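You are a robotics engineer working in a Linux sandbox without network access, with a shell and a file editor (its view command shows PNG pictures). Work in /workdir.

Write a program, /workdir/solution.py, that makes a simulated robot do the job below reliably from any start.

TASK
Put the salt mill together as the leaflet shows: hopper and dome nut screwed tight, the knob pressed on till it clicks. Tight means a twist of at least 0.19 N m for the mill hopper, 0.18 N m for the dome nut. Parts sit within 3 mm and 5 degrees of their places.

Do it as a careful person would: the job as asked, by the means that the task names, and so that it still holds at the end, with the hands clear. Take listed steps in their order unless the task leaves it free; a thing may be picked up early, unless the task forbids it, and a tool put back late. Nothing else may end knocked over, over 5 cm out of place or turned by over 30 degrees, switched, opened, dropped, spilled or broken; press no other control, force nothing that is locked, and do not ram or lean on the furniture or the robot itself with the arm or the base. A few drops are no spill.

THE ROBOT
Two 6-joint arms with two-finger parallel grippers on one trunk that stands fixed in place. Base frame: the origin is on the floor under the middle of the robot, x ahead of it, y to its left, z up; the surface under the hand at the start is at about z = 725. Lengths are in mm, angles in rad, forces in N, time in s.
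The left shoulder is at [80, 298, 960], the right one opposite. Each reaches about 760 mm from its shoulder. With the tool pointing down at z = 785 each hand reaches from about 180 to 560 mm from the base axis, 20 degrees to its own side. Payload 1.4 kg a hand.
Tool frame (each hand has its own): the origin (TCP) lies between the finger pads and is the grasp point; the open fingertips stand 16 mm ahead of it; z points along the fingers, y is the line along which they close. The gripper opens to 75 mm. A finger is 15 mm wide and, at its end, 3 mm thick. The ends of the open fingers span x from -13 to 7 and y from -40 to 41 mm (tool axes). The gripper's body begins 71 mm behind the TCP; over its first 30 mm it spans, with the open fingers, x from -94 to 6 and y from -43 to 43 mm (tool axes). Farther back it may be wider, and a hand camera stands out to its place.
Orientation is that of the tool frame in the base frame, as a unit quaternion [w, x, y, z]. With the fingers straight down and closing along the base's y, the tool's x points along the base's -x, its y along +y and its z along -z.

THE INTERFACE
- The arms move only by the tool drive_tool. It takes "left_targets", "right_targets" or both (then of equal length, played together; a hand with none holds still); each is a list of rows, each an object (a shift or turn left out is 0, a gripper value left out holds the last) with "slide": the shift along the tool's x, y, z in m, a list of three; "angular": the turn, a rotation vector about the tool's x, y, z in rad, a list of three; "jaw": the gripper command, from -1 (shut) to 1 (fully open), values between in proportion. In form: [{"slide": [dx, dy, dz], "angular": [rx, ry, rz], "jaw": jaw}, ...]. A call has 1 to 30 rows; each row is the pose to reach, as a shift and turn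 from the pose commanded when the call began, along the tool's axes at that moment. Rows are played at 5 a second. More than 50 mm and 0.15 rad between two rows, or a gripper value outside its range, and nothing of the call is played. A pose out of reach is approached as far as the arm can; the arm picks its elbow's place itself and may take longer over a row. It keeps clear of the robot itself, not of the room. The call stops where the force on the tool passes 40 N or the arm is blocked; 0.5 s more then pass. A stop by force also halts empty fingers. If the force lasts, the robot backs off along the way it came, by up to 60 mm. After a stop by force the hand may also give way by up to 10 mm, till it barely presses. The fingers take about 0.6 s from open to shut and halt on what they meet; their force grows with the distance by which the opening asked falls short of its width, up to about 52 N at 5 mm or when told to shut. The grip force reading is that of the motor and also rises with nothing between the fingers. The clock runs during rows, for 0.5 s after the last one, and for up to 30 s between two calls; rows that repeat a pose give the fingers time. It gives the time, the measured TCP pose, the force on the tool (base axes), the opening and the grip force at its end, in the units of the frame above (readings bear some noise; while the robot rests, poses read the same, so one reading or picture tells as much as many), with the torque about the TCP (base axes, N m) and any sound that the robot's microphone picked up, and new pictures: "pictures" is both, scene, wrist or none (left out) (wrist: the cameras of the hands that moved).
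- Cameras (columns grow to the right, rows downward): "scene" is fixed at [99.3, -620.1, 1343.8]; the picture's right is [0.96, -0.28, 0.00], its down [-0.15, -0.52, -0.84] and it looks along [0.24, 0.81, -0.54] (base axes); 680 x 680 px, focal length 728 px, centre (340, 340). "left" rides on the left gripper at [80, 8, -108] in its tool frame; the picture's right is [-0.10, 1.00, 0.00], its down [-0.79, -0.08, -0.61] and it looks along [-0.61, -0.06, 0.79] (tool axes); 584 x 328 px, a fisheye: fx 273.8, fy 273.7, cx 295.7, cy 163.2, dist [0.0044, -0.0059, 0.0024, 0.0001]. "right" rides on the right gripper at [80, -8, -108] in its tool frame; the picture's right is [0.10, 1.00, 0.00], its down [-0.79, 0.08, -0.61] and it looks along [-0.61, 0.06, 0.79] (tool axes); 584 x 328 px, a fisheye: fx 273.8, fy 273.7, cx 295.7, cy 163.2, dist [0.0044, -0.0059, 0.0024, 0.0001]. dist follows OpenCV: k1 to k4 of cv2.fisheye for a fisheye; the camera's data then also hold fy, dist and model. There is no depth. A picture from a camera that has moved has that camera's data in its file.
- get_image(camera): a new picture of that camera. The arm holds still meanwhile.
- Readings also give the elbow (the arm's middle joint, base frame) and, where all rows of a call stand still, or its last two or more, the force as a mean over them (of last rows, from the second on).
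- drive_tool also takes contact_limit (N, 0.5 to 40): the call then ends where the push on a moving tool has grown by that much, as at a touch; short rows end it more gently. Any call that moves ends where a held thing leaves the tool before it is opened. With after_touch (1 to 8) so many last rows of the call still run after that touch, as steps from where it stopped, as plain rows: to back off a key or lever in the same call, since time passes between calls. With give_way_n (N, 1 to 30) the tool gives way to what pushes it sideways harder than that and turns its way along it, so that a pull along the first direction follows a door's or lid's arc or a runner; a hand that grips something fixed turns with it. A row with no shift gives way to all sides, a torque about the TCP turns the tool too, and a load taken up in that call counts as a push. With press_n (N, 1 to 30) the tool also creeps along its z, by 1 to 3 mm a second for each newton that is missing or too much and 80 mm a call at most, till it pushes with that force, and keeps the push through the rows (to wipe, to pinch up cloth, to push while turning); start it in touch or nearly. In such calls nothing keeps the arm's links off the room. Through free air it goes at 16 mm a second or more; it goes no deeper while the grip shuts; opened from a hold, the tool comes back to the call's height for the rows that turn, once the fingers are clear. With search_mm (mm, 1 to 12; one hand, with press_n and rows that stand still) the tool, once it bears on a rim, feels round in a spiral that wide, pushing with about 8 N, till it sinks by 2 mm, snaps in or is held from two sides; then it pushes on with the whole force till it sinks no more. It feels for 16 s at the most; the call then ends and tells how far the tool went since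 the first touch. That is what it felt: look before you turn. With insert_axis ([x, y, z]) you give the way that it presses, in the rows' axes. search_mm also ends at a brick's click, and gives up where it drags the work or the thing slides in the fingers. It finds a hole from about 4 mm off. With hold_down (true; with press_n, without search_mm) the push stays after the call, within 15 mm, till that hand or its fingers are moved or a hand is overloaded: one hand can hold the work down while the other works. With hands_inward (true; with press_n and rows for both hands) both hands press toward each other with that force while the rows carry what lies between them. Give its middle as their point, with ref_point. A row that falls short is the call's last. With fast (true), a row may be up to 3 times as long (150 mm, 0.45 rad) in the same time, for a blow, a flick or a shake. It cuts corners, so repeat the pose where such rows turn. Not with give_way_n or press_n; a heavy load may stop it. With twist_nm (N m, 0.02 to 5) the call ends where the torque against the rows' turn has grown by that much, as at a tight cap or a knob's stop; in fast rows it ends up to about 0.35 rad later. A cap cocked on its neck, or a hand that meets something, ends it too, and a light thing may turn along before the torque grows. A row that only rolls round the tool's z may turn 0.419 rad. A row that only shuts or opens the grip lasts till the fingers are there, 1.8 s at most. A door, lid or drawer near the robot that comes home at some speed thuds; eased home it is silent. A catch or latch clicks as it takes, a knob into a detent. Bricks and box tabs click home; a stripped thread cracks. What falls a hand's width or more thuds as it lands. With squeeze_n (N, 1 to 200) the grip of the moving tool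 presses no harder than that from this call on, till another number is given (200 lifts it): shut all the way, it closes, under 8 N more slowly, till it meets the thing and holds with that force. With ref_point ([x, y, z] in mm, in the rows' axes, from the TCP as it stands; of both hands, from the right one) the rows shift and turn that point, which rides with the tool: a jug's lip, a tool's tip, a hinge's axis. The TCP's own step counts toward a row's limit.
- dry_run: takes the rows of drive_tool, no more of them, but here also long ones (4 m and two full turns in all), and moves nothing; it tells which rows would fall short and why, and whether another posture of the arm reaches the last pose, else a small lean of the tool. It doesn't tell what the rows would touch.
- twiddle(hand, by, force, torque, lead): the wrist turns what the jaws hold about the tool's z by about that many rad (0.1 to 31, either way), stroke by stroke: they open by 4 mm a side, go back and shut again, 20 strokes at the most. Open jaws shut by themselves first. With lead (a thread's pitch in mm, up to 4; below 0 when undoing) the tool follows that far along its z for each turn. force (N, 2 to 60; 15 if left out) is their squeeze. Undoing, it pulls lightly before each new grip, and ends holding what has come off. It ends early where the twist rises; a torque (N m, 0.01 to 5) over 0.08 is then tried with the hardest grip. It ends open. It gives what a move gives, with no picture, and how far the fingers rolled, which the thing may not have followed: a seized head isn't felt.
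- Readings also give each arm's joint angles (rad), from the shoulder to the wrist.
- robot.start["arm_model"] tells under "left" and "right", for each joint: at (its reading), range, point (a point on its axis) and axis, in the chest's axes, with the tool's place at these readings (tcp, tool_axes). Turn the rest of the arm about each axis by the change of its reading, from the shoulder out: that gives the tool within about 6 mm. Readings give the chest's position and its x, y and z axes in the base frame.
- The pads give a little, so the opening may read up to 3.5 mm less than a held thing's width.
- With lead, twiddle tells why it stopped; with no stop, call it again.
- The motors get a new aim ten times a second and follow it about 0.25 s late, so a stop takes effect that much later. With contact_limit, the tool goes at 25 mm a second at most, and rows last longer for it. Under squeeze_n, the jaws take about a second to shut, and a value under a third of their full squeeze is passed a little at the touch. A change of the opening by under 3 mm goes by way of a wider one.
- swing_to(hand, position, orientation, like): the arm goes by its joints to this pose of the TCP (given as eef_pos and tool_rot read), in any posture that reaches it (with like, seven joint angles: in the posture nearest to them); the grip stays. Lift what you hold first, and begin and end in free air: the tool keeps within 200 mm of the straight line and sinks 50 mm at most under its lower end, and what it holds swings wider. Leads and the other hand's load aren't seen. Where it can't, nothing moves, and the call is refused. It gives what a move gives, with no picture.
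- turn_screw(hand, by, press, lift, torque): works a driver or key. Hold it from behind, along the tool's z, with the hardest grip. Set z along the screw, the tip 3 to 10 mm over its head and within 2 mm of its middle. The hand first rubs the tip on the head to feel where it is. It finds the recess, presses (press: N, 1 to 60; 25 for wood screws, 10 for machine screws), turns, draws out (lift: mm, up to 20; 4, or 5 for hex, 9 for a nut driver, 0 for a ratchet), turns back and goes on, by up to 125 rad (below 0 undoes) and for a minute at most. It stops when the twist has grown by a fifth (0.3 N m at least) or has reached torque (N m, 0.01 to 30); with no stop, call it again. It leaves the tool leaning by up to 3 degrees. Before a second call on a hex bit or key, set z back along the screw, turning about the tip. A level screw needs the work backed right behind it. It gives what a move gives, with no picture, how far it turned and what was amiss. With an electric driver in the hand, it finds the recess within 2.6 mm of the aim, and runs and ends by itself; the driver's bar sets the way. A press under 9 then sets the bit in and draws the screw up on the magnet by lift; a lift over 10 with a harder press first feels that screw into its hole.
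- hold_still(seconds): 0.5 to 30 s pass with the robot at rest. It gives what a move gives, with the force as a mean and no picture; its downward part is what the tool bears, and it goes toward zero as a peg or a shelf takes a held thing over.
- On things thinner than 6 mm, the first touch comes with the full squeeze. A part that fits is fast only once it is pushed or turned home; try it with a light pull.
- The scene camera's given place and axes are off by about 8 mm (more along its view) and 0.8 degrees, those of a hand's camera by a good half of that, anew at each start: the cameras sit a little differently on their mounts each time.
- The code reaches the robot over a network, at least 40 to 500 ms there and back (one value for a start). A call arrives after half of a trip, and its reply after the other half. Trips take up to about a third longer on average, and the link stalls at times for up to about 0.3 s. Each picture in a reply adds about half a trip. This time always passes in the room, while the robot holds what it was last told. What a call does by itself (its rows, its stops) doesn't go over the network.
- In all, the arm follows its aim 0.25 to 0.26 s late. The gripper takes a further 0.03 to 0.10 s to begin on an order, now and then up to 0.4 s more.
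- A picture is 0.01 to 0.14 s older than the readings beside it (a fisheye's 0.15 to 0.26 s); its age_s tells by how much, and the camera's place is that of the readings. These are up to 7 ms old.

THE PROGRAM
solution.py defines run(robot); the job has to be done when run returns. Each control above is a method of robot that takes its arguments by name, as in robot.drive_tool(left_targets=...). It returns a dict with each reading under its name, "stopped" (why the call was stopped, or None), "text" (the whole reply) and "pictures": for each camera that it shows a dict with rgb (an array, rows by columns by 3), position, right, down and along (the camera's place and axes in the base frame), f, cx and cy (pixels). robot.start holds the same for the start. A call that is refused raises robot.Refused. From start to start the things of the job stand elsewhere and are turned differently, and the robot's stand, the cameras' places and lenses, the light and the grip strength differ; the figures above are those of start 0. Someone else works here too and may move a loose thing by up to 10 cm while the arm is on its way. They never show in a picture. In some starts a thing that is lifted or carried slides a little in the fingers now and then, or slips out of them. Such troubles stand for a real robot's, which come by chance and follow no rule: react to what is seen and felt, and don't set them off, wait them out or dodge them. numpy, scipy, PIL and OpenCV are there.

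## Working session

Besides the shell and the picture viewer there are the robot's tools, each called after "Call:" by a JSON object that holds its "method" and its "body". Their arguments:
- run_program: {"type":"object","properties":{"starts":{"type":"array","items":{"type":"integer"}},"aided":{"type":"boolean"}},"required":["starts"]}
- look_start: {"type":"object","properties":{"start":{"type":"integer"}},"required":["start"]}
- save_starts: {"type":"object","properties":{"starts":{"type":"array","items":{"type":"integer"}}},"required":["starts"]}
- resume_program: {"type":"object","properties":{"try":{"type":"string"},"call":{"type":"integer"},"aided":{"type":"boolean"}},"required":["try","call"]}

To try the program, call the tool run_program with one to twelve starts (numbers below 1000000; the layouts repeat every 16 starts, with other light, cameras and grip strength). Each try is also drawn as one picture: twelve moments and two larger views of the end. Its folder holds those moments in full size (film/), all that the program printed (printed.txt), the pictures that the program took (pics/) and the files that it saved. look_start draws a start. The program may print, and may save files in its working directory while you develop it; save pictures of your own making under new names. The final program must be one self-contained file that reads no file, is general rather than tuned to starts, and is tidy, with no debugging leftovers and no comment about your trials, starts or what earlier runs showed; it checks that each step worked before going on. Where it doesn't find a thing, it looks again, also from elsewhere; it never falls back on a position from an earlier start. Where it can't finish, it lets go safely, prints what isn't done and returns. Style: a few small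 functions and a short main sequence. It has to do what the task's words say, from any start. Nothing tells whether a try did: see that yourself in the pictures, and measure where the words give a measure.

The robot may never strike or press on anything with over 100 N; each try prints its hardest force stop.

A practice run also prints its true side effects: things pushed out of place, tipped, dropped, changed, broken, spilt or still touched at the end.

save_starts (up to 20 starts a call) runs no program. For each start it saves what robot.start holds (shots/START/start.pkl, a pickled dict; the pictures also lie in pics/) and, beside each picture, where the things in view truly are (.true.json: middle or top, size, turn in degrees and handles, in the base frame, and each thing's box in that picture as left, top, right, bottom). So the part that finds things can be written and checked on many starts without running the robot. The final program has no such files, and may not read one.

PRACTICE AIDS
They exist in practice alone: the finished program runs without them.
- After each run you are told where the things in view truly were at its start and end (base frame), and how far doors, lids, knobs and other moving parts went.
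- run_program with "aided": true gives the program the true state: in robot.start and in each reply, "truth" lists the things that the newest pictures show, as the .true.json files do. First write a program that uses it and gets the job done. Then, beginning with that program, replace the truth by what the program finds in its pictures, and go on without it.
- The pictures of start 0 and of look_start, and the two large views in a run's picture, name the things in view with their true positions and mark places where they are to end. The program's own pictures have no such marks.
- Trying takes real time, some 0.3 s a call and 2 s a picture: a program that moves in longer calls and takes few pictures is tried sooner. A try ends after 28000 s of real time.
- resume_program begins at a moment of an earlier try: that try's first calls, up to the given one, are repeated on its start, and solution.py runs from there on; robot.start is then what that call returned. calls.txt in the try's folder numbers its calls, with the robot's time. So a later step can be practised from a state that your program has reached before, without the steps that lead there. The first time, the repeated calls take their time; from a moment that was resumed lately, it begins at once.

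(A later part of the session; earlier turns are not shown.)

```bash
cd /workdir && cat src/g_hands.py
```

```text
# ---------------------------------------------------------------- picking up and putting down

Grip = namedtuple("Grip", "point width opening lift yaws pitches")
ANY, PITCHES = range(0, 360, 15), (20, 27, 34, 41)

# How far down the fingertips reach on each part, its width there, the opening to come with, the hand's way up and its headings.
GRIPS = {
    "base": Grip((0, 0, 72), 47.4, 68, 30, ANY, PITCHES),
    "drawer": Grip((-22, 0, 19), 56, 75, 40, (0, 180), (27, 34)),
    "burr ring": Grip((0, 0, 8), 35.4, 55, 32, ANY, PITCHES),
    "spindle": Grip((0, 0, 50), 12, 36, 35, ANY, PITCHES),
    "hopper": Grip((0, 0, 32), 57.4, 75, 40, ANY, PITCHES),
    "lid": Grip((0, 0, 11), 26, 46, 32, ANY, PITCHES),
    "collar": Grip((0, 0, 1.2), 33.2, 53, 30, ANY, PITCHES[:3]),
    "crank": Grip((0, 0, 1.2), 24.4, 44, 35, (-25, -12, 0, 12, 25, 170, 180, 190), PITCHES[:3]),
    "dome nut": Grip((0, 0, 1.5), 26.2, 46, 35, ANY, PITCHES[:3]),
    "knob": Grip((0, 0, 11), 29.6, 50, 40, ANY, PITCHES),
}
FINGERTIP = np.array([1.5, 0, 16])
Choice = namedtuple("Choice", "cost arm grasp goal")


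def grasp_of(name, yaw, pitch):
    """The hand's pose in the part's frame."""
    return tool(GRIPS[name].point + 5.5 * np.sin(np.radians(pitch)) * UP, yaw, pitch) @ frame(-FINGERTIP)


def spun(pose, yaws):
    return [pose @ upright((0, 0, 0), yaw) for yaw in np.radians(yaws)]


class Hands(Bench):
    """Picks parts up and puts them down."""

    def awkwardness(self, arm, name, hand, rise, known):
        """The cost of having the hand at a pose and rise mm above it; over 50 it cannot be done."""
        key = (arm.side, rise, *np.round(hand[:3], 1).ravel() + 0.0)
        if key not in known:
            poses = [hand, moved(hand, rise * UP)]
            joints = [arm.joints_at(pose) for pose in poses]
            free = min(map(slack, joints))
            room = self.clearance(arm, poses, GRIPS[name].opening, self.things(name)).min() if free > 0 else 0
            known[key] = 99 if room < 2 else ((max(0, 16 - room) / 5) ** 2 + (max(0, 0.3 - free) / 0.15) ** 2
                                              + (joints[0][5] / 1.3) ** 2 + ((tool_angles(hand)[1] - 18) / 20) ** 2)
        return known[key]

    def choose(self, name, start, goals, hover=30, known=None, sweep=(0,)):
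        """The best arm and grasp for bringing a part from start to one of the goals."""
        grip, known, best = GRIPS[name], {} if known is None else known, Choice(50, None, None, None)
        for arm, yaw, pitch in product(self.arms.values(), grip.yaws, grip.pitches):
            grasp = grasp_of(name, yaw, pitch)
            cost = self.awkwardness(arm, name, start @ grasp, grip.lift, known)
            for goal in goals if cost < best.cost else ():
                total = cost + max(self.awkwardness(arm, name, moved(pose, 14 * UP) @ grasp, hover - 14, known) for pose in spun(goal, sweep))
                if total < best.cost:
                    best = Choice(total, arm, grasp, goal)
        return best

    def free_spots(self, name, keep_free=()):
        """A few free places on the table for a part, the nearer the better."""
        shape, here = SHAPES[name], self.poses[name][:3, 3]
        low, high = self.origin + TABLE_LOW, self.origin + TABLE_HIGH
        spots = np.array(list(product(np.arange(low[0], high[0], 12), np.arange(low[1], high[1], 12), [TABLE])))
        room = distance_to(self.things(name) + self.room + list(keep_free), spots + 4 * UP, 150)
        room = np.minimum(room, np.minimum(spots[:, :2] - low, high - spots[:, :2]).min(1) + 12) - shape.half[:2].max()
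        merit, chosen = np.minimum(room, 45) - 0.05 * np.linalg.norm(spots - here, axis=1), []
        while len(chosen) < 5 and room[merit.argmax()] > 12:
            chosen.append(spots[merit.argmax()])
            merit[np.linalg.norm(spots - chosen[-1], axis=1) < 50] = -999
        return [upright(spot) @ frame(-shape.middle * [1, 1, 0]) for spot in chosen]

    def pick(self, name, choice):
        """Grips a part that stands on the table."""
        arm, grip = choice.arm, GRIPS[name]
        self.park(self.other(arm))
        self.poses[name][2, 3] = TABLE + 6 * (name == "spindle")
        self.travel(arm, moved(self.poses[name] @ choice.grasp, grip.lift * UP), grip.opening)
        if not self.measure([name], [self.look(arm)]):
            self.search()
            raise Trouble(f"the {name} had been moved")
        hand = self.poses[name] @ choice.grasp
        arm.go(moved(hand, 6 * UP), 12)
        arm.go(hand, 4)
        arm.settle(hand, FINGERTIP, 1.2, 1.2, tries=6)
        arm.jaws(0, squeeze_n=200)
        if not grip.width - 4.5 < arm.opening < grip.width + 2:
            arm.jaws(grip.opening)
            arm.rise(grip.lift)
            raise Trouble(f"the fingers missed the {name}")
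        arm.held, arm.grip = name, inverse(arm.pose) @ self.poses.pop(name)
        arm.grip[1, 3] -= apply(arm.grip, grip.point)[1]
        self.measure_grip(arm, [self.look(arm)], lean=0.005)

    def ease(self, arm, opening):
        """Takes the push off the hand, then opens it."""
        arm.drive([arm.q + arm.sag + np.clip(arm.aim - arm.q - arm.sag, -FRICTION / 2, FRICTION / 2)])
        arm.jaws(opening)

    def let_go(self, arm, rise=30):
        name = arm.held
        self.poses[name], arm.held = arm.pose @ arm.grip, None
        self.ease(arm, min(75, arm.opening + 16))
        arm.rise(rise)
        return name

    def put_down(self, arm, goal):
        """Stands the held part on the table."""
        self.travel(arm, moved(goal, 22 * UP) @ inverse(arm.grip))
        arm.go(moved(goal, -1.5 * UP) @ inverse(arm.grip), 6)
        name = self.let_go(arm, GRIPS[arm.held].lift)
        self.poses[name] = upright((*self.poses[name][:2, 3], TABLE), heading(self.poses[name]) * (name in YAWS))
        self.measure([name], [self.look(arm)])

    def set_aside(self, name, keep_free=(), then=(), sweep=(0,)):
        """Moves a part to a free place; with then, to one from which it can be brought to one of those goals."""
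        known, options, middle = {}, [], frame(SHAPES[name].middle * [1, 1, 0])
        for spot in self.free_spots(name, keep_free):
            for goal in spun(spot @ middle, range(0, 360, 30)):
                goal = goal @ inverse(middle)
                choice = self.choose(name, self.poses[name], [goal], known=known)
                further = self.choose(name, goal, then, 30, known, sweep).cost if then and choice.arm else 0
                options.append((choice.cost + further, choice))
            if min(cost for cost, _ in options) < 5:
                break
        cost, choice = min(options, key=lambda option: option[0], default=(99, None))
        if choice is None or choice.arm is None:
            raise Trouble(f"there is no way to move the {name}")
        self.pick(name, choice)
        choice.arm.rise(25)
        self.put_down(choice.arm, choice.goal)

    def clear(self, zone, but):
        """Sets aside the parts that stand in a zone."""
        for name in self.standing_in(zone, but):
            self.set_aside(name, zone)

    def standing_in(self, zone, but):
        return [name for name, pose in self.poses.items()
                if name not in but and distance_to(zone, apply(pose, SHAPES[name].inside)).min() < 0]

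    def fetch(self, name, goals, hover, keep_free=(), sweep=(0,)):
        """Picks a part up so that it can be brought to one of the goals; returns the arm and that goal."""
        choice = self.choose(name, self.poses[name], goals, hover, sweep=sweep)
        for bearable in (20, 30, 49):
            if choice.cost > bearable:
                self.set_aside(name, keep_free, [moved(goal, (hover - 30) * UP) for goal in goals], sweep)
                choice = self.choose(name, self.poses[name], goals, hover, sweep=sweep)
        if choice.arm is None:
            raise Trouble(f"the {name} is out of reach")
        self.pick(name, choice)
        choice.arm.rise(25, 6)
        return choice.arm, choice.goal
```

```bash
cd /workdir && cat src/h_steps.py
```

```text
# ---------------------------------------------------------------- putting the mill together

# For each stacked part, heights of its foot over the base's: where it can catch on the way down, and where it sits.
Fit = namedtuple("Fit", "ledges seat")
FITS = {
    "burr ring": Fit((82,), 72),
    "spindle": Fit((82, 72), 62),
    "hopper": Fit((82,), 78),
    "lid": Fit((183, 171, 150, 127), 121),
    "collar": Fit((183, 171), 150),
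    "crank": Fit((183, 171), 159),
    "dome nut": Fit((183,), 177),
    "knob": Fit((179,), 164),
}
SEARCH = [np.zeros(3)] * 2 + [radius * turn(2, radius + np.radians(angle))[0] for radius in (0.7, 1.5) for angle in (0, 180, 60, 240, 120, 300)]
# For each screwed part: the height at which the fingers turn it, their squeeze, a stroke's step, its turns and its final seat.
Thread = namedtuple("Thread", "height squeeze step turns seat")
THREADS = {"hopper": Thread(114, 8, 6, 2, 72), "dome nut": Thread(174, 10, 7.5, 8, 170)}
DRAWER_HOME = frame((-5.6, 0, 11.5))
CORRIDOR = Shape(box((-175, -58), (-52, 52), (0, 100)))
ELBOW_ROOM = Shape(box((-95, 80), (-85, 85), (0, 100)))
MILL_WEIGHT, TIGHT = 11.0, 0.33


class Assembly(Hands):
    """The steps of the leaflet."""

    def watch(self, arm, hands, point):
        """Puts the other camera where it sees a point from the side, clear of arm with its hand at any of hands."""
        watcher, options = self.other(arm), []
        busy = np.vstack([balls_of(arm.frames(arm.joints_at(hand)), arm.opening + 16) for hand in hands])
        for away, bearing, rise, aside, pitch in product((185, 215, 250, 290), range(-110, 111, 15), (0.2, 0.45), (-42, -28, 28, 42), (15, 32, 50)):
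            pose = tool((0, 0, 0), bearing + aside, pitch)
            eye = point + turn(2, np.radians(bearing)) @ [-away, 0, away * rise]
            pose[:3, 3] = eye - apply(pose, camera_mount(watcher.side)[:3, 3])
            sight = (point - eye) @ (pose @ camera_mount(watcher.side))[:3, :3]
            across = abs(np.sin(np.radians(bearing - tool_angles(hands[0])[0])))
            if -0.45 < sight[1] / sight[2] < (0.25 if abs(aside) > 30 else 0.0):
                options.append((np.hypot(1, rise) * away / (across + 0.05), eye, pose))
        for _, eye, pose in sorted(options, key=lambda option: option[0]):
            if (slack(watcher.joints_at(pose)) > 0.12 and self.clearance(watcher, [pose], 0, self.things(), busy)[0] > 15
                    and distance_to(hand_shapes(hands[0], arm.opening), np.linspace(eye, point, 20)[:-5]).min() > 0):
                self.travel(watcher, pose, 0)
                return [watcher]
        return []

    def locate_mill(self, views, spin=0.015):
        """Measures the mill in the first view, and brings the other views into line with that."""
        base = upright((*self.poses["base"][:2, 3], TABLE), heading(self.poses["base"]))
        self.poses.update({name: base @ pose for name, pose in self.built.items()})
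        steady = [name for name in self.built if name not in ("crank", "knob")]
        if not self.measure(steady, views[:1], 2.0, 0.7, spin=spin, along=self.built):
            raise Trouble("the mill is not where it stood")
        mill = [(SHAPES[name], self.poses[name]) for name in steady]
        for view in views[1:]:
            motion, quality = fit(mill, [view], np.r_[2, 2, 2, 0, 0, 0], self.loads(), self.poses["base"][:3, 3])
            self.note("watcher", [], motion[:3, 3], quality, view.support)
            if quality > 0.2:
                view.pose = inverse(motion) @ view.pose

    def locate_crank(self, views):
        """Measures the crank on the mill; returns its heading from the base's."""
        self.measure([name for name in ("crank", "knob") if name in self.built], views, 0.7, 0.7, 0.012, 0.06)
        yaw = heading(inverse(self.poses["base"]) @ self.poses["crank"])
        self.built["crank"] = upright(FITS["crank"].seat * UP, yaw)
        return yaw

    def insert_drawer(self):
        """Slides the drawer half-way in; held askew, it enters with one corner and is then guided by that side."""
        corridor = [(CORRIDOR, self.poses["base"])]
        self.clear(corridor, ("base", "drawer"))
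        arm, _ = self.fetch("drawer", [self.poses["base"] @ frame((-100, 0, 10))], 45, corridor)
        rear = lambda x, y, z, yaw: self.poses["base"] @ upright((x, y, z), yaw) @ frame((-39, 0, 0)) @ inverse(arm.grip)
        for side in (1, -1, 1):
            self.travel(arm, rear(-75, 0, 55, 0))
            views = [self.look(arm)]
            self.measure_grip(arm, views)
            self.locate_mill(views)
            arm.follow(between(arm.pose, rear(-54, -4 * side, 16, -0.14 * side), 8))
            arm.go(rear(-54, -4 * side, 10, -0.14 * side), 2)
            arm.settle(rear(-54, -4 * side, 10, -0.14 * side), apply(arm.grip, (39, 0, 0)), 1.5, 1.2, tries=4)
            self.note("rear", ["drawer"], apply(inverse(self.poses["base"]) @ arm.pose @ arm.grip, (39, 0, 0)))
            way = [arm.pose] + [rear(x, y * side, 9, yaw * side) for x, y, yaw in
                                ((-43, -4, -0.14), (-42, 4, -0.14), (-34, 3, -0.07), (-25, 0, 0))]
            arm.follow([pose for a, b in zip(way, way[1:]) for pose in between(a, b, 2.5)])
            self.note("rear", ["drawer"], apply(inverse(self.poses["base"]) @ arm.pose @ arm.grip, (39, 0, 0)))
            if apply(inverse(self.poses["base"]) @ arm.pose @ arm.grip, (39, 0, 0))[0] > -37:
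                break
            arm.go(rear(-65, 0, 14, 0), 5)
        else:
            raise Trouble("the drawer does not enter its bay")
        arm.go(rear(-4, 0, 10, 0), 4)
        self.note("rear", ["drawer"], apply(inverse(self.poses["base"]) @ arm.pose @ arm.grip, (39, 0, 0)))
        self.let_go(arm, 45)
        self.built["drawer"] = frame(((inverse(self.poses["base"]) @ self.poses["drawer"])[0, 3], 0, DRAWER_HOME[2, 3]))

    def drawer_gap(self, arm):
        """How far the drawer stands out, by sight."""
        views = [self.look(arm)]
        self.measure(["base"], views, 2, 0.5, spin=0.02, along=self.built)
        motion, quality = fit([(SHAPES["drawer"], self.poses["drawer"])], views, np.r_[4, 0.3, 0.2, 0, 0, 0.003],
                              self.things("drawer"), self.poses["drawer"][:3, 3], self.poses["base"][:3, :3])
        self.poses["drawer"] = motion @ self.poses["drawer"]
        self.note("drawer", ["drawer"], views, motion, quality)
        return (inverse(self.poses["base"] @ DRAWER_HOME) @ self.poses["drawer"])[0, 3] * -1

    def shut_drawer(self):
        """Pushes the drawer home by its knob."""
        behind = lambda gap, up=0: self.poses["base"] @ DRAWER_HOME @ tool((-67 - gap, 0, 19 + up), 0, 32) @ frame(-FINGERTIP)
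        gap = -(inverse(self.poses["base"] @ DRAWER_HOME) @ self.poses["drawer"])[0, 3]
        arm = max(self.arms.values(), key=lambda arm: slack(arm.joints_at(behind(gap))))
        self.park(self.other(arm))
        for _ in range(3):
            self.travel(arm, behind(gap + 14, 40), 60)
            gap = self.drawer_gap(arm)
            if gap < 1.2:
                return
            arm.jaws(0)
            arm.go(behind(gap + 12), 10)
            arm.go(behind(6), 5)
            arm.go(behind(-2), 2, force=self.poses["base"][:3, 0] * 1.5)
            self.note("pushed", ["drawer"], (inverse(behind(0)) @ arm.pose)[:3, 3])
            self.poses["drawer"], gap = self.poses["base"] @ DRAWER_HOME, 0
            arm.go(behind(14), 6)
        raise Trouble("the drawer does not go home")

    def draw_near(self):
        """Slides the base, with most of its weight on the hand, to where both arms can work above it."""
        start, options = self.poses["base"], []
        for x, y in product(min(self.origin[0] - 40, 460) - np.array([0, 15]), range(-45, 46, 15)):
            way = [upright(spot) for spot in np.linspace(start[:3, 3], (x, y, TABLE), 6)]
            zone = [(ELBOW_ROOM, pose) for pose in way[1:]]
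            names = self.standing_in(zone, self.built)
            options.append((len(names) + 50 * ("spindle rest" in names) + abs(y) / 30 + np.linalg.norm(way[-1] - start) / 100, zone))
        zone = min(options, key=lambda option: option[0])[1]
        self.clear(zone, self.built + ["spindle rest", "spindle"])
        goal, drawer = zone[-1][1], inverse(self.poses["base"]) @ self.poses["drawer"]
        choice = self.choose("base", self.poses["base"], [goal])
        if choice.arm is None:
            raise Trouble("the base is out of reach")
        arm = choice.arm
        self.pick("base", choice)
        hand = arm.pose
        for share in (0.25, 0.5, 0.75, 1):
            arm.drive([arm.readings_at(hand) + arm.lead(arm.q, share * MILL_WEIGHT * UP)] * 2)
        self.note("lifted", ["base"], arm.pose[:3, 3] - hand[:3, 3])
        arm.go(goal @ inverse(arm.grip), 6, force=MILL_WEIGHT * UP)
        self.note("slid", ["base"], (arm.pose @ arm.grip)[:3, 3] - goal[:3, 3], tilt(arm.pose @ arm.grip))
        rest = arm.readings_at(upright((*(arm.pose @ arm.grip)[:2, 3], TABLE)) @ inverse(arm.grip))
        arm.drive(list(np.linspace(arm.aim, rest, 9)[1:]) + [rest])
        self.let_go(arm, 45)
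        self.poses["base"] = upright((*self.poses["base"][:2, 3], TABLE), heading(self.poses["base"]))
        self.poses["drawer"] = self.poses["base"] @ drawer
        self.measure(self.built, [self.look(arm)], 4)

    def place(self, name, height):
        """Where a part's foot is in line with its place, at a height over the base's foot."""
        anchor = self.poses["base"] if "spindle" not in self.built or name == "hopper" else self.poses["spindle"]
        start = apply(self.poses["crank"], (70, 0, 0)) if name == "knob" else anchor[:3, 3]
        return start + anchor[:3, 2] * (self.poses["base"][2, 3] + height - start[2])

    def height_of(self, pose):
        return pose[2, 3] - self.poses["base"][2, 3]

    def sight_in(self, arm, eyes):
        """Measures the mill, its spindle and the held part in new pictures."""
        views = [self.look(eye) for eye in eyes]
        self.locate_mill(views)
        if arm.held == "knob":
            self.locate_crank(views)
        elif "hopper" in self.built:
            self.measure(["spindle"], views, 0.4, 0.3, 0.012 if "lid" in self.built else 0.004, along=list(self.built)[6:])
        if not self.measure_grip(arm, views):
            raise Trouble(f"the {arm.held} is not seen in the hand")

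    def offer(self, name, yaws=ANY, sweep=(0,)):
        """Fetches a part and holds it over its place; returns the arm, the hand's pose by height, and the arms that look on."""
        ledges, seat = FITS[name]
        over = 18 + max(self.height_of(self.poses[part]) + SHAPES[part].high[2] for part in self.built)
        arm, goal = self.fetch(name, spun(upright(self.place(name, seat), heading(self.poses["base"])), yaws), over - seat,
                               [(ELBOW_ROOM, self.poses["base"])], sweep)
        hand = lambda height, yaw=0: upright(self.place(name, height), heading(goal) + yaw) @ inverse(arm.grip)
        self.travel(arm, hand(over))
        hands = [hand(height, yaw) for height in (over, ledges[0], seat) for yaw in np.radians(sweep)]
        return arm, hand, [arm] + self.watch(arm, hands, self.place(name, ledges[0] - 10))

    def pass_ledge(self, arm, hand, ledge, eyes, yaws=(0,)):
        """Lines the held part up over a ledge and dips it past; where it catches, it tries again a little aside."""
        foot, yaws = lambda: arm.grip[:3, 3], np.radians(yaws)
        passed = lambda: self.height_of(arm.pose @ arm.grip) < ledge - 2.5
        if self.height_of(arm.pose @ arm.grip) > ledge + 9:
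            arm.go(hand(ledge + 7), 6)
        self.sight_in(arm, eyes)
        for count, offset in enumerate(SEARCH):
            yaw, further = np.roll(yaws, -count)[[0, 1 % len(yaws)]]
            arm.settle(moved(hand(ledge, yaw), offset), foot(), gap=3)
            if count % 3 == 0:
                self.sight_in(arm, eyes)
                arm.settle(moved(hand(ledge, yaw), offset), foot(), gap=3)
            self.note("over", [arm.held], ledge, offset, ((arm.pose - hand(ledge)) @ arm.grip)[:3, 3])
            arm.dip(9)
            self.note("dipped", [arm.held, "spindle"], ((arm.pose - hand(ledge)) @ arm.grip)[:3, 3])
            if not passed():
                if further == yaw:
                    arm.dip(6)
                else:
                    arm.follow([hand(ledge - 3 - 3 * share, yaw + share * (further - yaw)) for share in np.linspace(0.1, 1, 10)])
                self.note("again", [arm.held, "spindle"], ((arm.pose - hand(ledge)) @ arm.grip)[:3, 3])
            if passed():
                return
            arm.dip(-3)
        raise Trouble(f"the {arm.held} catches on its way down")

    def lower(self, arm, seat):
        """Lowers the held part straight down to its seat; returns by how much it stays short."""
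        hand, short = arm.pose, lambda: self.height_of(arm.pose @ arm.grip) - seat
        depth = short()
        for _ in range(4):
            before = short()
            arm.go(moved(hand, (max(before - 14, -3) - depth) * UP), 3)
            self.note("lowered", [arm.held], short(), (arm.pose - hand)[:2, 3])
            if short() < 0.5 or short() > before - 1:
                break
        return short()

    def leave(self, arm, eyes):
        """Lets go of a part on the mill and tells at what height it is seen."""
        name = self.let_go(arm, 25)
        self.built[name] = inverse(self.poses["base"]) @ upright(self.place(name, FITS[name].seat), heading(self.poses[name]))
        views = [self.look(eye) for eye in eyes]
        self.locate_mill(views)
        self.measure([name], views, 0.6, 3, 0.02)
        return self.height_of(self.poses[name])

    def stack(self, name):
        arm, hand, eyes = self.offer(name)
        for ledge in FITS[name].ledges:
            self.pass_ledge(arm, hand, ledge, eyes)
        self.lower(arm, FITS[name].seat)
        self.note("height", [name], self.leave(arm, eyes))

    def block_crank(self):
        """Puts the right hand's shut fingers in the way of the crank's pin, so that the spindle cannot turn with the nut."""
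        arm = self.arms["right"]
        hand = lambda rise: self.poses["base"] @ tool((8, -58, FITS["crank"].seat + 12 + rise), 74, 79) @ frame(-FINGERTIP)
        self.park(self.other(arm))
        self.travel(arm, moved(hand(25), (-8, -30, 0)), 0)
        self.locate_mill([self.look(arm)])
        arm.go(moved(hand(0), (-8, -30, 0)), 8)
        arm.go(hand(0), 5)
        arm.settle(hand(0), FINGERTIP, 1.5, 1.2, tries=4)
        return arm

    def strokes(self, name, arms, theirs):
        """An arm, its poses round a part on the mill's axis by heading, and the headings that a stroke can span."""
        options, offsets = [], np.arange(-70, 71, 5)
        for arm, pitch in product(arms, (15, 20, 25, 30)):
            hand = lambda yaw, rise=0, pitch=pitch: (tool(apply(self.poses["base"], (THREADS[name].height + rise) * UP), yaw, pitch)
                                                     @ frame(-FINGERTIP))
            ahead = np.degrees(np.arctan2(*(self.poses["base"][:3, 3] - shoulder(arm.side))[1::-1]))
            poses = [hand(ahead + offset) for offset in offsets]
            free = self.clearance(arm, poses, GRIPS[name].width + 16, self.things(name, "crank", "spindle"), theirs) > 0
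            free &= [slack(arm.joints_at(pose)) > 0.05 for pose in poses]
            span = [np.abs(offsets)[~free & (sign * offsets >= 0)].min(initial=75) - 5 for sign in (-1, 1)]
            options.append((sum(span) - 2 * pitch - 99 * (min(span) < 10), arm, hand, ahead + span[1], ahead, ahead - span[0]))
        return max(options, key=lambda option: option[0])[1:]

    def tighten(self, arm, hand, yaw, torque=TIGHT):
        """Turns on in small steps with the hardest grip; tells if the wrist's springs have shown the torque."""
        arm.settle(hand(yaw), FINGERTIP, 1.2, 1.5, tries=4)
        arm.jaws(0, squeeze_n=200)
        arm.go(hand(yaw - 2), 2)
        idle = 0
        while idle < 6 and tool_angles(arm.pose)[0] > yaw - 30:
            frames = arm.frames(arm.joints)
            share = np.linalg.solve(jacobian(arm.side, frames, apply(frames[6], FINGERTIP)), -np.eye(6)[5])
            twist = (share * STIFFNESS * (arm.aim - arm.q - np.sign(share) * FRICTION))[4:].sum()
            self.note("torque", ["dome nut", "crank"], twist, tool_angles(arm.pose)[0], (arm.aim - arm.q) * 1000)
            if twist > torque:
                return True
            idle += twist < 0.1
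            arm.drive([arm.aim + share * np.clip((torque + 0.08 - twist) / STIFFNESS[5], 0.012, 0.04)] * 2)
        return False

    def screw(self, name, helper=None):
        """Runs a part down its thread with light strokes, then tightens it."""
        thread, opening = THREADS[name], GRIPS[name].width + 16
        arms = [arm for arm in self.arms.values() if arm is not helper]
        arm, hand, first, ahead, last = self.strokes(name, arms, helper and balls_of(helper.frames(helper.joints), 0))
        self.note("strokes", [name], first, ahead, last, tool_angles(hand(0)))
        if not helper:
            self.park(self.other(arm))
        self.travel(arm, hand(first, 25), opening)
        self.locate_mill([self.look(arm)])
        arm.go(hand(first), 6)
        sweep, turns = np.linspace(first, last, int((first - last) / thread.step) + 2), 0
        while turns < 1.5 * thread.turns + 1:
            arm.settle(hand(first), FINGERTIP, 2.2, 2, tries=3)
            turns += (first - last) / 360
            try:
                arm.follow([hand(yaw, -0.5) for yaw in sweep[1:]], 0, -1.5 * UP, 0, squeeze_n=thread.squeeze, twist_nm=0.15)
                firm = turns > thread.turns + 1
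            except Trouble:
                firm = True
            self.note("stroke", [name, "spindle", "crank"], turns, arm.opening, (arm.pose - hand(last))[:3, 3], (arm.aim - arm.q) * 1000)
            if firm:
                self.ease(arm, opening)
                arm.follow([hand(yaw) for yaw in np.linspace(tool_angles(arm.pose)[0], ahead + 12, 12)])
                tight = self.tighten(arm, hand, ahead + 12)
                self.ease(arm, opening)
                if tight:
                    self.built[name] = frame(thread.seat * UP)
                    return arm.rise(30)
            arm.follow([hand(yaw) for yaw in sweep[::-1] if yaw > tool_angles(arm.pose)[0] + 2] + [hand(first)], opening, rest=0)
        raise Trouble(f"the {name} does not get tight")
```

```bash
cd /workdir && cat dev/rec.py dev/x2.py dev/x8.py dev/x9.py mock.py core.py
```

```text
import pickle, time, os, sys, traceback, glob, json
np.set_printoptions(precision=1, suppress=True, linewidth=200)
NAMES={'base':'salt mill base','drawer':'mill drawer','burr ring':'burr ring','spindle':'mill spindle','spindle rest':'spindle rest','hopper':'mill hopper','lid':'hopper lid','collar':'thrust collar','crank':'mill crank','dome nut':'dome nut','knob':'crank knob'}
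KNOWN={'stopped','text','time_s','chest position','chest axes','truth','pictures','taken'}|{s+'_'+k for s in SIGN for k in ('eef_pos','tool_rot','force','torque','grip_width','grasp_force','joint angles','elbow','mean force')}
class Rec:
    def __init__(s, robot):
        s.robot=robot; s.start=robot.start; s.Refused=robot.Refused; s.n=0; s.t=0; s.truth={}; s.log=open('log.pkl','wb'); s.last=robot.start; s.t0=time.time(); s.state={}
        s.see(robot.start)
    def see(s,r):
        s.t=r.get("time_s",s.t); s.last=r; s.texts=(s.__dict__.get("texts",[])+[r.get("text","")])[-5:]
        for t in r.get('truth') or []: s.truth[t['name']]=t
    def __getattr__(s,name):
        f=getattr(s.robot,name)
        def call(**kw):
            r=f(**kw); s.see(r); s.n+=1
            s.put(dict(kind='call',n=s.n,name=name,kw=kw,reply={k:v for k,v in r.items() if k!='pictures'}))
            if r.get('stopped'): say('   STOPPED',r['stopped'])
            for k in r:
                if k not in KNOWN and 'joints allow' not in k and not k.startswith('stopped'): say('   EXTRA',k,str(r[k])[:200])
            return r
        return call
    def put(s,x): pickle.dump(x,s.log); s.log.flush()
def key_of(r): return [round(r['time_s'],1)]+[round(x,1) for side in SIGN for x in r[side+'_eef_pos']]
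def slim(v): return {k:x for k,x in v.__dict__.items() if k not in ('tones','words','spots','free')}
def say(*a):
    with open('trace.txt','a') as f: print('[%d %.0fs]'%(REC.n,REC.t),*a,file=f)
    if a[0] in('CHECKPOINT',) or a[0].startswith('END'): print('[%d %.0fs]'%(REC.n,REC.t),*a)
def tr(name):
    t=REC.truth.get(NAMES[name]); return 'true(%s y%s t%s z%s)'%(t['centre'][:2],t['yaw'],t['tilt'],t['foot_top_z'][0]) if t else ''
def note(self,tag,names,*rest):
    if tag in('measure','grip','drawer'):
        views,motion,q=rest
        arm=self.arms[views[0].side]
        poses={n:(views[0].hand@arm.grip if tag=='grip' else self.poses[n]) for n in names}
        p=poses[names[0]]; new=p if tag=='drawer' else motion@p
        REC.put(dict(kind='fit',n=REC.n,tag=tag,names=names,views=[slim(v) for v in views],poses=poses,motion=motion if tag!='drawer' else np.eye(4),q=q,all=dict(self.poses),truth=dict(REC.truth)))
        say('  ',tag,names[0],len(names),'q%.2f'%q,'d',apply(motion,p[:3,3])-p[:3,3],'r',np.degrees(rotvec(motion[:3,:3])),'at',new[:3,3],'%.0f'%np.degrees(heading(new)),'sup',[v.support for v in views],tr(names[0]))
    else: say('  ',tag,names,*[np.round(x,3 if np.abs(x).max()<0.7 else 1).tolist() for x in rest],*[tr(n) for n in names])
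Bench.note=note
def checkpoint(b,label,step=None):
    REC.hold_still(seconds=0.5)
    d={k:v for k,v in b.__dict__.items() if k not in('arms','sight','room')}
    d=dict(bench=d,sight=b.sight.__dict__,arms={s:{k:v for k,v in a.__dict__.items() if k!='robot'} for s,a in b.arms.items()},n=REC.n,truth=REC.truth,step=step)
    pickle.dump(d,open('ck_%d.pkl'%REC.n,'wb')); json.dump(key_of(REC.last),open('ck_%d.key'%REC.n,'w'))
    say('CHECKPOINT',label,'call',REC.n,'real %.0f cpu %.0f'%(time.time()-REC.t0,time.process_time()))
def restore(robot):
    if robot.start['time_s']<1: return Assembly(robot),0
    key=np.array(key_of(robot.start))
    dist,f=min((np.abs(np.array(json.load(open(f)))-key).max(),f) for f in glob.glob('/workdir/runs/*/ck_*.key'))
    d=pickle.load(open(f[:-3]+'pkl','rb')); REC.n=d['n']; REC.truth=d['truth']; say('restored',f,dist)
    b=Assembly.__new__(Assembly); b.__dict__.update(d['bench']); b.sight=Sight.__new__(Sight); b.sight.__dict__.update(d['sight']); b.arms={}
    b.room=[(TRUNK,np.eye(4)),(SURROUNDINGS,frame((*b.origin,TABLE)))]
    for s,x in d['arms'].items():
        a=b.arms[s]=Arm.__new__(Arm); a.sag=np.zeros(6); a.friction=FRICTION; a.__dict__.update(x); a.robot=robot
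    return b,d['step']
def run(robot):
    global REC
    REC=Rec(robot)
    try: main(REC)
    except Exception: say('   ',traceback.format_exc()); print(traceback.format_exc()[-300:])
    say('END real %.0f cpu %.0f'%(time.time()-REC.t0,time.process_time()))
def main(robot):
    b,k=restore(robot)
    steps=[('survey',),('insert_drawer',),('shut_drawer',),('draw_near',),('stack','burr ring'),('stack','spindle'),('stack','hopper')]
    for i in range(k,len(steps)):
        if i and set(SHAPES)-set(b.poses): b.search()
        for attempt in range(3):
            try: getattr(b,steps[i][0])(*steps[i][1:]); break
            except Trouble as e:
                say('   TROUBLE',e)
                if 'moved' not in str(e): raise
        if i==0:
            for n,p in b.poses.items(): say(n,p[:3,3],'%.0f'%np.degrees(heading(p)),tr(n))
        checkpoint(b,steps[i],i+1)
def main(robot):
    b,k=restore(robot)
    for n in ('lid','collar'): b.poses[n][2,3]=b.poses['base'][2,3]+FITS[n].seat
    arm,hand,eyes=b.offer('crank',[-90,-60,-30,-120],(0,-35,35))
    say('   arm',arm.side,tool_angles(arm.pose),[tool_angles(e.pose) for e in eyes])
    arm.go(hand(200,0.55),10)
    h0=lambda height,yaw=0: hand(height,yaw+0.55)
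    b.pass_ledge(arm,h0,183,eyes)
    ledge=171; done=False
    for count in range(6):
        way=1 if count%2==0 else -1
        at=lambda yaw,depth: hand(ledge-depth,np.radians(yaw*way))
        b.sight_in(arm,eyes)
        arm.settle(at(32,0),arm.grip[:3,3],gap=3)
        b.sight_in(arm,eyes)
        arm.settle(at(32,0),arm.grip[:3,3],gap=3)
        arm.dip(5)
        for k in range(6):
            b.note('sweep',['crank','spindle'],((arm.pose-at(0,0))@arm.grip)[:3,3],np.degrees(heading(arm.pose@arm.grip)))
            if b.height_of(arm.pose@arm.grip)<ledge-1.8: done=True; break
            arm.follow([at(32-11*k-j*2.75,2+(k*4+j)*0.12) for j in (1,2,3,4)])
        if done or b.height_of(arm.pose@arm.grip)<ledge-1.8: break
        arm.dip(-3)
    else: checkpoint(b,'not on',10); return
    b.lower(arm,159)
    b.note('height',['crank','spindle'],b.leave(arm,eyes))
    checkpoint(b,'crank',11)
    arm,hand,eyes=b.offer('dome nut')
    say('   arm',arm.side,tool_angles(arm.pose),[tool_angles(e.pose) for e in eyes])
    try: b.pass_ledge(arm,hand,183,eyes)
    except Trouble: checkpoint(b,'nut not on',11); return
    b.lower(arm,172)
    b.note('height',['dome nut','spindle'],b.leave(arm,eyes))
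    checkpoint(b,'nut',12)
    b.hold_crank()
    checkpoint(b,'held',13)
    b.screw('dome nut',174,12,b.arms['right'])
    checkpoint(b,'screwed',14)
def main(robot):
    b,k=restore(robot)
    if isinstance(b.built,list):
        b.poses['base']=upright(b.poses['base'][:3,3],np.radians(3.5))
        H={'base':0,'burr ring':72,'spindle':62,'hopper':72,'lid':121,'collar':150,'crank':159,'dome nut':177}
        b.built={n:(DRAWER_HOME if n=='drawer' else upright(H[n]*UP,np.radians(3)*(n=='crank'))) for n in b.built}
    if k<=12:
        helper=b.block_crank()
        say('   stop at',helper.pose[:3,3])
        b.screw('dome nut',helper)
        helper.go(moved(helper.pose,(-10,-35,0)),8)
        b.built['crank']=upright(159*UP,np.radians(-76))
        views=[b.look(a) for a in (b.arms['left'],helper)]
        b.locate_mill(views); b.locate_crank(views); b.measure(['dome nut'],views,0.6,2,0.01)
        helper.rise(40)
        checkpoint(b,'screwed',14)
    arm,hand,eyes=b.offer('knob')
    say('   arm',arm.side,tool_angles(arm.pose),[tool_angles(e.pose) for e in eyes])
    try: b.pass_ledge(arm,hand,178,eyes)
    except Trouble: checkpoint(b,'knob not on',14); return
    b.lower(arm,164)
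    b.sight_in(arm,eyes)
    rest=arm.pose
    for force in range(4,33,4):
        q=arm.readings_at(moved(rest,(0,0,arm.pose[2,3]-rest[2,3]))); lead=arm.lead(q,-force*UP)
        arm.drive([q+arm.sag+lead+np.clip(lead,-arm.friction,arm.friction)]*2)
        b.note('press',['knob','crank','base'],force,b.height_of(arm.pose@arm.grip),(arm.pose-rest)[:3,3],REC.last[arm.side+'_force'])
        extra=[l for l in arm.text.split('\n') if l.split(':')[0] not in KNOWN and 'joints allow' not in l]
        if extra: say('   TEXT',extra)
        if 'click' in arm.text: break
    arm.drive(list(np.linspace(arm.aim,arm.q+arm.sag,5)[1:]))
    b.sight_in(arm,eyes)
    checkpoint(b,'pressed',15)
    for yaw in (-6,-12):
        pivot=frame(b.poses['base'][:3,3])
        arm.go(pivot@upright((0,0,0),np.radians(-6))@inverse(pivot)@arm.pose,2)
        b.note('swung',['knob','crank','spindle','dome nut'])
    b.note('height',['knob','crank','spindle'],b.leave(arm,eyes))
    checkpoint(b,'knob',16)
"runs solution.py's main from a checkpoint against an ideal arm with no vision, to catch coding errors"
import sys,json,pickle,os,numpy as np
src=open('/workdir/solution.py').read(); G={'__name__':'sol'}; exec(compile(src,'solution.py','exec'),G); globals().update({k:v for k,v in G.items() if k[0]!='_'})
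ck=sys.argv[1]; D=pickle.load(open(ck+'.pkl','rb')); key=json.load(open(ck+'.key'))
os.makedirs('/tmp/mock',exist_ok=True); os.chdir('/tmp/mock'); open('trace.txt','w')
class Fake:
    Refused=RuntimeError
    def __init__(s):
        s.q={k:a['q'].copy() for k,a in D['arms'].items()}; s.aim={k:a['aim'].copy() for k,a in D['arms'].items()}; s.op={k:a['opening'] for k,a in D['arms'].items()}; s.t=key[0]; s.start=s.reply()
    def reply(s):
        r=dict(time_s=s.t,text='',stopped=None)
        for k,q in s.q.items():
            P=chain(k,q)[6]; r.update({k+'_eef_pos':P[:3,3].tolist(),k+'_tool_rot':np.roll(Rotation.from_matrix(P[:3,:3]).as_quat(),1),k+'_joint angles':np.insert(q,2,0),k+'_grip_width':s.op[k],k+'_force':[0,0,0]})
        return r
    def drive_tool(s,**kw):
        for k in s.q:
            P=chain(k,s.aim[k])[6]
            for w in kw.get(k+'_targets',[]):
                s.aim[k]=joints_for(k,P@frame(np.array(w['slide'])*1000,rot(w['angular']))); s.q[k]=s.aim[k]-np.clip(s.aim[k]-s.q[k],-FRICTION,FRICTION); s.t+=0.2
                if 'jaw' in w: s.op[k]=(w['jaw']+1)*37.5 or WIDTH[0]
        s.t+=0.9; return s.reply()
    def swing_to(s,hand,**kw): s.aim[hand]=s.q[hand].copy(); s.t+=1; return s.reply()
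    def hold_still(s,seconds): return s.reply()
WIDTH=[0]
class V: support=0
def look(self,arm): v=V(); v.side=arm.side; v.hand=v.pose=arm.pose; return v
def measure(self,names,*a,**k):
    if names[0] in GRIPS: WIDTH[0]=GRIPS[names[0]].width-1
    return True
Bench.look=look; Bench.measure=measure; Bench.measure_grip=lambda *a,**k:True; G['fit']=lambda *a,**k:(np.eye(4),0.5)
if len(sys.argv)>2: exec(sys.argv[2])
G['run'](Fake())
from util import *
import time,sys,glob
exec(''.join(open(f).read() for f in sorted(glob.glob('/workdir/src/[a-y]_*.py'))))
np.set_printoptions(precision=2,suppress=True,linewidth=200)
def draw(v,pts_list,z,box=None,col=(0,255,0),gamma=1.0):
    u0,v0,u1,v1=box or (0,0,584,328)
    im=cv2.warpAffine(v.rgb,np.array([[z,0,-z*u0],[0,z,-z*v0]],float),(int(z*(u1-u0)),int(z*(v1-v0))),flags=cv2.INTER_CUBIC)
    if gamma!=1: im=(255*(im/255)**gamma).astype(np.uint8)
    for P in pts_list:
        for p in (v.pixels(np.asarray(P,float))-[u0,v0])*z: cv2.circle(im,tuple(int(round(x*16)) for x in p),10,col,-1,cv2.LINE_AA,4)
    return im
def side_view(v,c,w,z0,z1,s=5,gamma=0.8):
    "rectify onto the vertical plane through c that faces the camera; grid in mm"
    d=unit(np.r_[c[:2]-v.pose[:2,3],0]); r=np.cross(d,UP)
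    a,b=np.meshgrid(np.arange(-w*s,w*s)/s,z1-np.arange((z1-z0)*s)/s)
    P=np.r_[c[:2],0]+a[...,None]*r+b[...,None]*UP; uv=v.pixels(P).astype(np.float32)
    return (255*(cv2.remap(v.rgb,uv[...,0],uv[...,1],cv2.INTER_CUBIC)/255)**gamma).astype(np.uint8)
def top_view(v,c,w,s=5,yaw=0,gamma=0.8):
    a,b=np.meshgrid(np.arange(-w*s,w*s)/s,np.arange(-w*s,w*s)/s)
    P=apply(upright(c,yaw),np.stack([-b,-a,0*a],-1)); uv=v.pixels(P).astype(np.float32)
    return (255*(cv2.remap(v.rgb,uv[...,0],uv[...,1],cv2.INTER_CUBIC)/255)**gamma).astype(np.uint8)
def plane_view(v,o,ea,eb,a0,a1,b0,b1,s,gamma=0.8,tick=10,lines=False):
    a,b=np.meshgrid(a0+np.arange(int((a1-a0)*s))/s,b1-np.arange(int((b1-b0)*s))/s)
    uv=v.pixels(np.asarray(o,float)+a[...,None]*np.asarray(ea)+b[...,None]*np.asarray(eb)).astype(np.float32)
    im=(255*(cv2.remap(v.rgb,uv[...,0],uv[...,1],cv2.INTER_CUBIC)/255)**gamma).astype(np.uint8)
    A=range(int(np.ceil(a0/tick))*tick,int(a1)+1,tick); B=range(int(np.ceil(b0/tick))*tick,int(b1)+1,tick)
    for x in A:
        for y in B: cv2.circle(im,(int(round((x-a0)*s)),int(round((b1-y)*s))),1,(0,255,0),-1)
        if x%(2*tick)==0: cv2.putText(im,str(x),(int((x-a0)*s)-8,12),0,0.38,(0,0,255))
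    for y in B:
        if y%(2*tick)==0: cv2.putText(im,str(y),(2,int((b1-y)*s)+4),0,0.38,(0,0,255))
    return im
NAMES={'base':'salt mill base','drawer':'mill drawer','burr ring':'burr ring','spindle':'mill spindle','spindle rest':'spindle rest','hopper':'mill hopper','lid':'hopper lid','collar':'thrust collar','crank':'mill crank','dome nut':'dome nut','knob':'crank knob'}
def true_poses(T):
    out={}
    for n,k in NAMES.items():
        if k not in T: continue
        t=T[k]; yaw=np.radians(t['yaw']+(90 if n in('base','drawer') else 0))
        out[n]=upright([*t['centre'][:2],t['foot_top_z'][0]],yaw)@frame({'drawer':(12.5,0,0),'crank':(-32.5,0,0)}.get(n,(0,0,0)))
    return out
def crop(v,shape,pose,others=(),n=200,gamma=0.8):
    P,px,_=outline([(shape,pose)],v,list(others))
    if not len(P): return np.zeros((n,n,3),np.uint8)
    c=(px.max(0)+px.min(0))/2; r=(px.max(0)-px.min(0)).max()/2*1.2+4
    return cv2.resize(draw(v,[P],n/2/r,(c[0]-r,c[1]-r,c[0]+r,c[1]+r),gamma=gamma),(n,n))
def log(run): return pickle.load(open(f'/workdir/runs/{run}/log.pkl','rb'))
def all_truth(D,upto=None):
    T={}
    for r in [D['start']]+[c[2] for c in D['calls'][:upto]]:
        for t in r.get('truth') or []: T[t['name']]=t
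    return T
def views_of(D,tags):
    return [View(n['side'],D['calls'][n['call']-1][2]['pictures'][n['side']],n['opening'],n.get('lag',-np.sign(n['aim']-n['q'])*BACKLASH),np.eye(4)) for n in D['notes'] if n['tag'] in tags]
def entries(run):
    out=[]; f=open(f'/workdir/runs/{run}/log.pkl','rb')
    while True:
        try: out.append(pickle.load(f))
        except EOFError: return out
def fat(d):
    v=View.__new__(View); v.__dict__.update(d); v.tones=cv2.GaussianBlur(np.sqrt(v.rgb.astype(np.float32)+10),(0,0),0.6); v.free=v.free_of_hand(); return v
def show_fit(e,k=0,z=1.2,box=None,gamma=0.7,only=None):
    v=fat(e['views'][k]); th=[(SHAPES[n],e['motion']@p) for n,p in e['poses'].items()]
    oth=[(SHAPES[n],p) for n,p in e['all'].items() if n not in e['poses']]
    P,px,_=outline(th,v,oth)
    if box=='auto' and len(P):
        c=(px.max(0)+px.min(0))/2; r=(px.max(0)-px.min(0)).max()/2*1.25+6; z0=z; z=z0/2/r
        return cv2.resize(draw(v,[P],z,(c[0]-r,c[1]-r,c[0]+r,c[1]+r),gamma=gamma),(z0,z0))
    if box=='auto': return np.zeros((z,z,3),np.uint8)
    return draw(v,[P],z,box,gamma=gamma)
def fits(run,tag=None): return [e for e in entries(run) if e['kind']=='fit' and tag in(None,e['tag'])]
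def pics_of(run):
    "views rebuilt from a run's pictures"
    E=[e for e in entries(run) if e['kind']=='call']; out=[]; op={'left':75,'right':75}
    files=[f for f in sorted(glob.glob(f'/workdir/runs/{run}/pics/*.json')) if 'true' not in f and '/000_' not in f]
    for e in E:
        for s in op: op[s]=e['reply'].get(s+'_grip_width',op[s])
        if e['name']=='get_image':
            f=files[len(out)]; p=json.load(open(f)); p=p.get('camera',p) if isinstance(p.get('camera'),dict) else p; p['rgb']=np.ascontiguousarray(cv2.imread(f[:-4]+'png')[...,::-1])
            out.append((e['n'],e['kw']['camera'],p,op[e['kw']['camera']]))
    return out
def fake_arm(side):
    a=Arm.__new__(Arm); a.side=side; a.stand=np.eye(4); a.errors=USUAL_ERRORS; a.play=np.zeros(6); a.lag=np.zeros(6); a.held=None; a.sag=np.zeros(6); a.friction=FRICTION; a.opening=75; a.q=joints_for(side,mirrored(side,300,350,1020,0,10,0)); return a
def fake_bench():
    b=Assembly.__new__(Assembly); b.arms={s:fake_arm(s) for s in SIGN}; b.poses={}; b.room=[(TRUNK,np.eye(4))]; b.built=['base']; b.note=lambda *a:None; return b
def survey_of(run):
    views=[View(s,p,op,np.zeros(6),np.eye(4)) for n,s,p,op in pics_of(run)[:22]]
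    b=fake_bench(); b.find_base(views); b.origin=b.poses['base'][:2,3]
    return b,views
def load_ck(run,n):
    d=pickle.load(open(f'/workdir/runs/{run}/ck_{n}.pkl','rb')); b=fake_bench(); b.__dict__.update(d['bench']); b.sight=Sight.__new__(Sight); b.sight.__dict__.update(d['sight'])
    b.room=[(TRUNK,np.eye(4)),(SURROUNDINGS,frame((*b.origin,TABLE)))]
    for s,x in d['arms'].items(): b.arms[s].__dict__.update(x)
    return b
def qof(r,side): return joints_read(side,r)
def joint_log(run,aim0=None):
    "per call: n, side, aims (rows), q before, q after"
    aim=dict(aim0 or {}); q={}; out=[]
    for e in entries(run):
        if e['kind']!='call' or 'left_eef_pos' not in e['reply']: continue
        r=e['reply']; new={s:qof(r,s) for s in SIGN}
        if e['name']=='swing_to':
            s=e['kw']['hand']; aim[s]=joints_for(s,frame(e['kw']['position'],Rotation.from_quat(np.roll(e['kw']['orientation'],-1)).as_matrix()))
        for s in SIGN:
            if e['name']=='drive_tool' and s+'_targets' in e['kw'] and s in aim:
                P=chain(s,aim[s])[6]; A=[joints_for(s,P@frame(np.array(w['slide'])*1000,rot(w['angular']))) for w in e['kw'][s+'_targets']]
                out.append(dict(n=e['n'],side=s,aim0=aim[s],aims=np.array(A),q0=q.get(s),q=new[s],t=r['time_s'],e=e)); aim[s]=A[-1]
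        q=new
    return out
def edge_score(shape,sets,reach=2):
    "mean edge strength at the outline, slightly smoothed along the normal"
    tot=n=0
    for pose,views,others in sets:
        for v in views:
            P,px,nr=outline([(shape,pose)],v,others)
            if len(P):
                s=edge_strength(v,px,nr,reach); m=s.shape[1]//2
                tot+=(s[:,m]*0.5+(s[:,m-1]+s[:,m+1])*0.25-0.5*(s[:,0]+s[:,-1])).sum(); n+=len(P)
    return tot/max(n,1)
def tune(make,par,sets,spread,rounds=2,steps=(-2,-1.3,-.8,-.4,0,.4,.8,1.3,2),only=None):
    for r in range(rounds):
        sh=make(**par); qs=[]
        for s in sets:
            m,q=fit([(sh,s[0])],s[1],spread,s[2],s[0][:3,3]); s[0]=m@s[0]; qs.append(q)
        print('round',r,'q',np.round(qs,2),'z',np.round([s[0][2,3] for s in sets],1))
        for k in only or par:
            sc=np.array([edge_score(make(**{**par,k:par[k]+d}),sets) for d in steps]); i=sc.argmax(); d=steps[i]
            if 0<i<len(steps)-1:
                c=np.polyfit(steps[i-1:i+2],sc[i-1:i+2],2); d=-c[1]/2/c[0]
            par[k]=round(par[k]+d,2); print(' %s=%.1f(%.0f)'%(k,par[k],1e3*(sc.max()-np.median(sc))),end='')
        print(); steps=tuple(x*0.6 for x in steps)
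    return par
```

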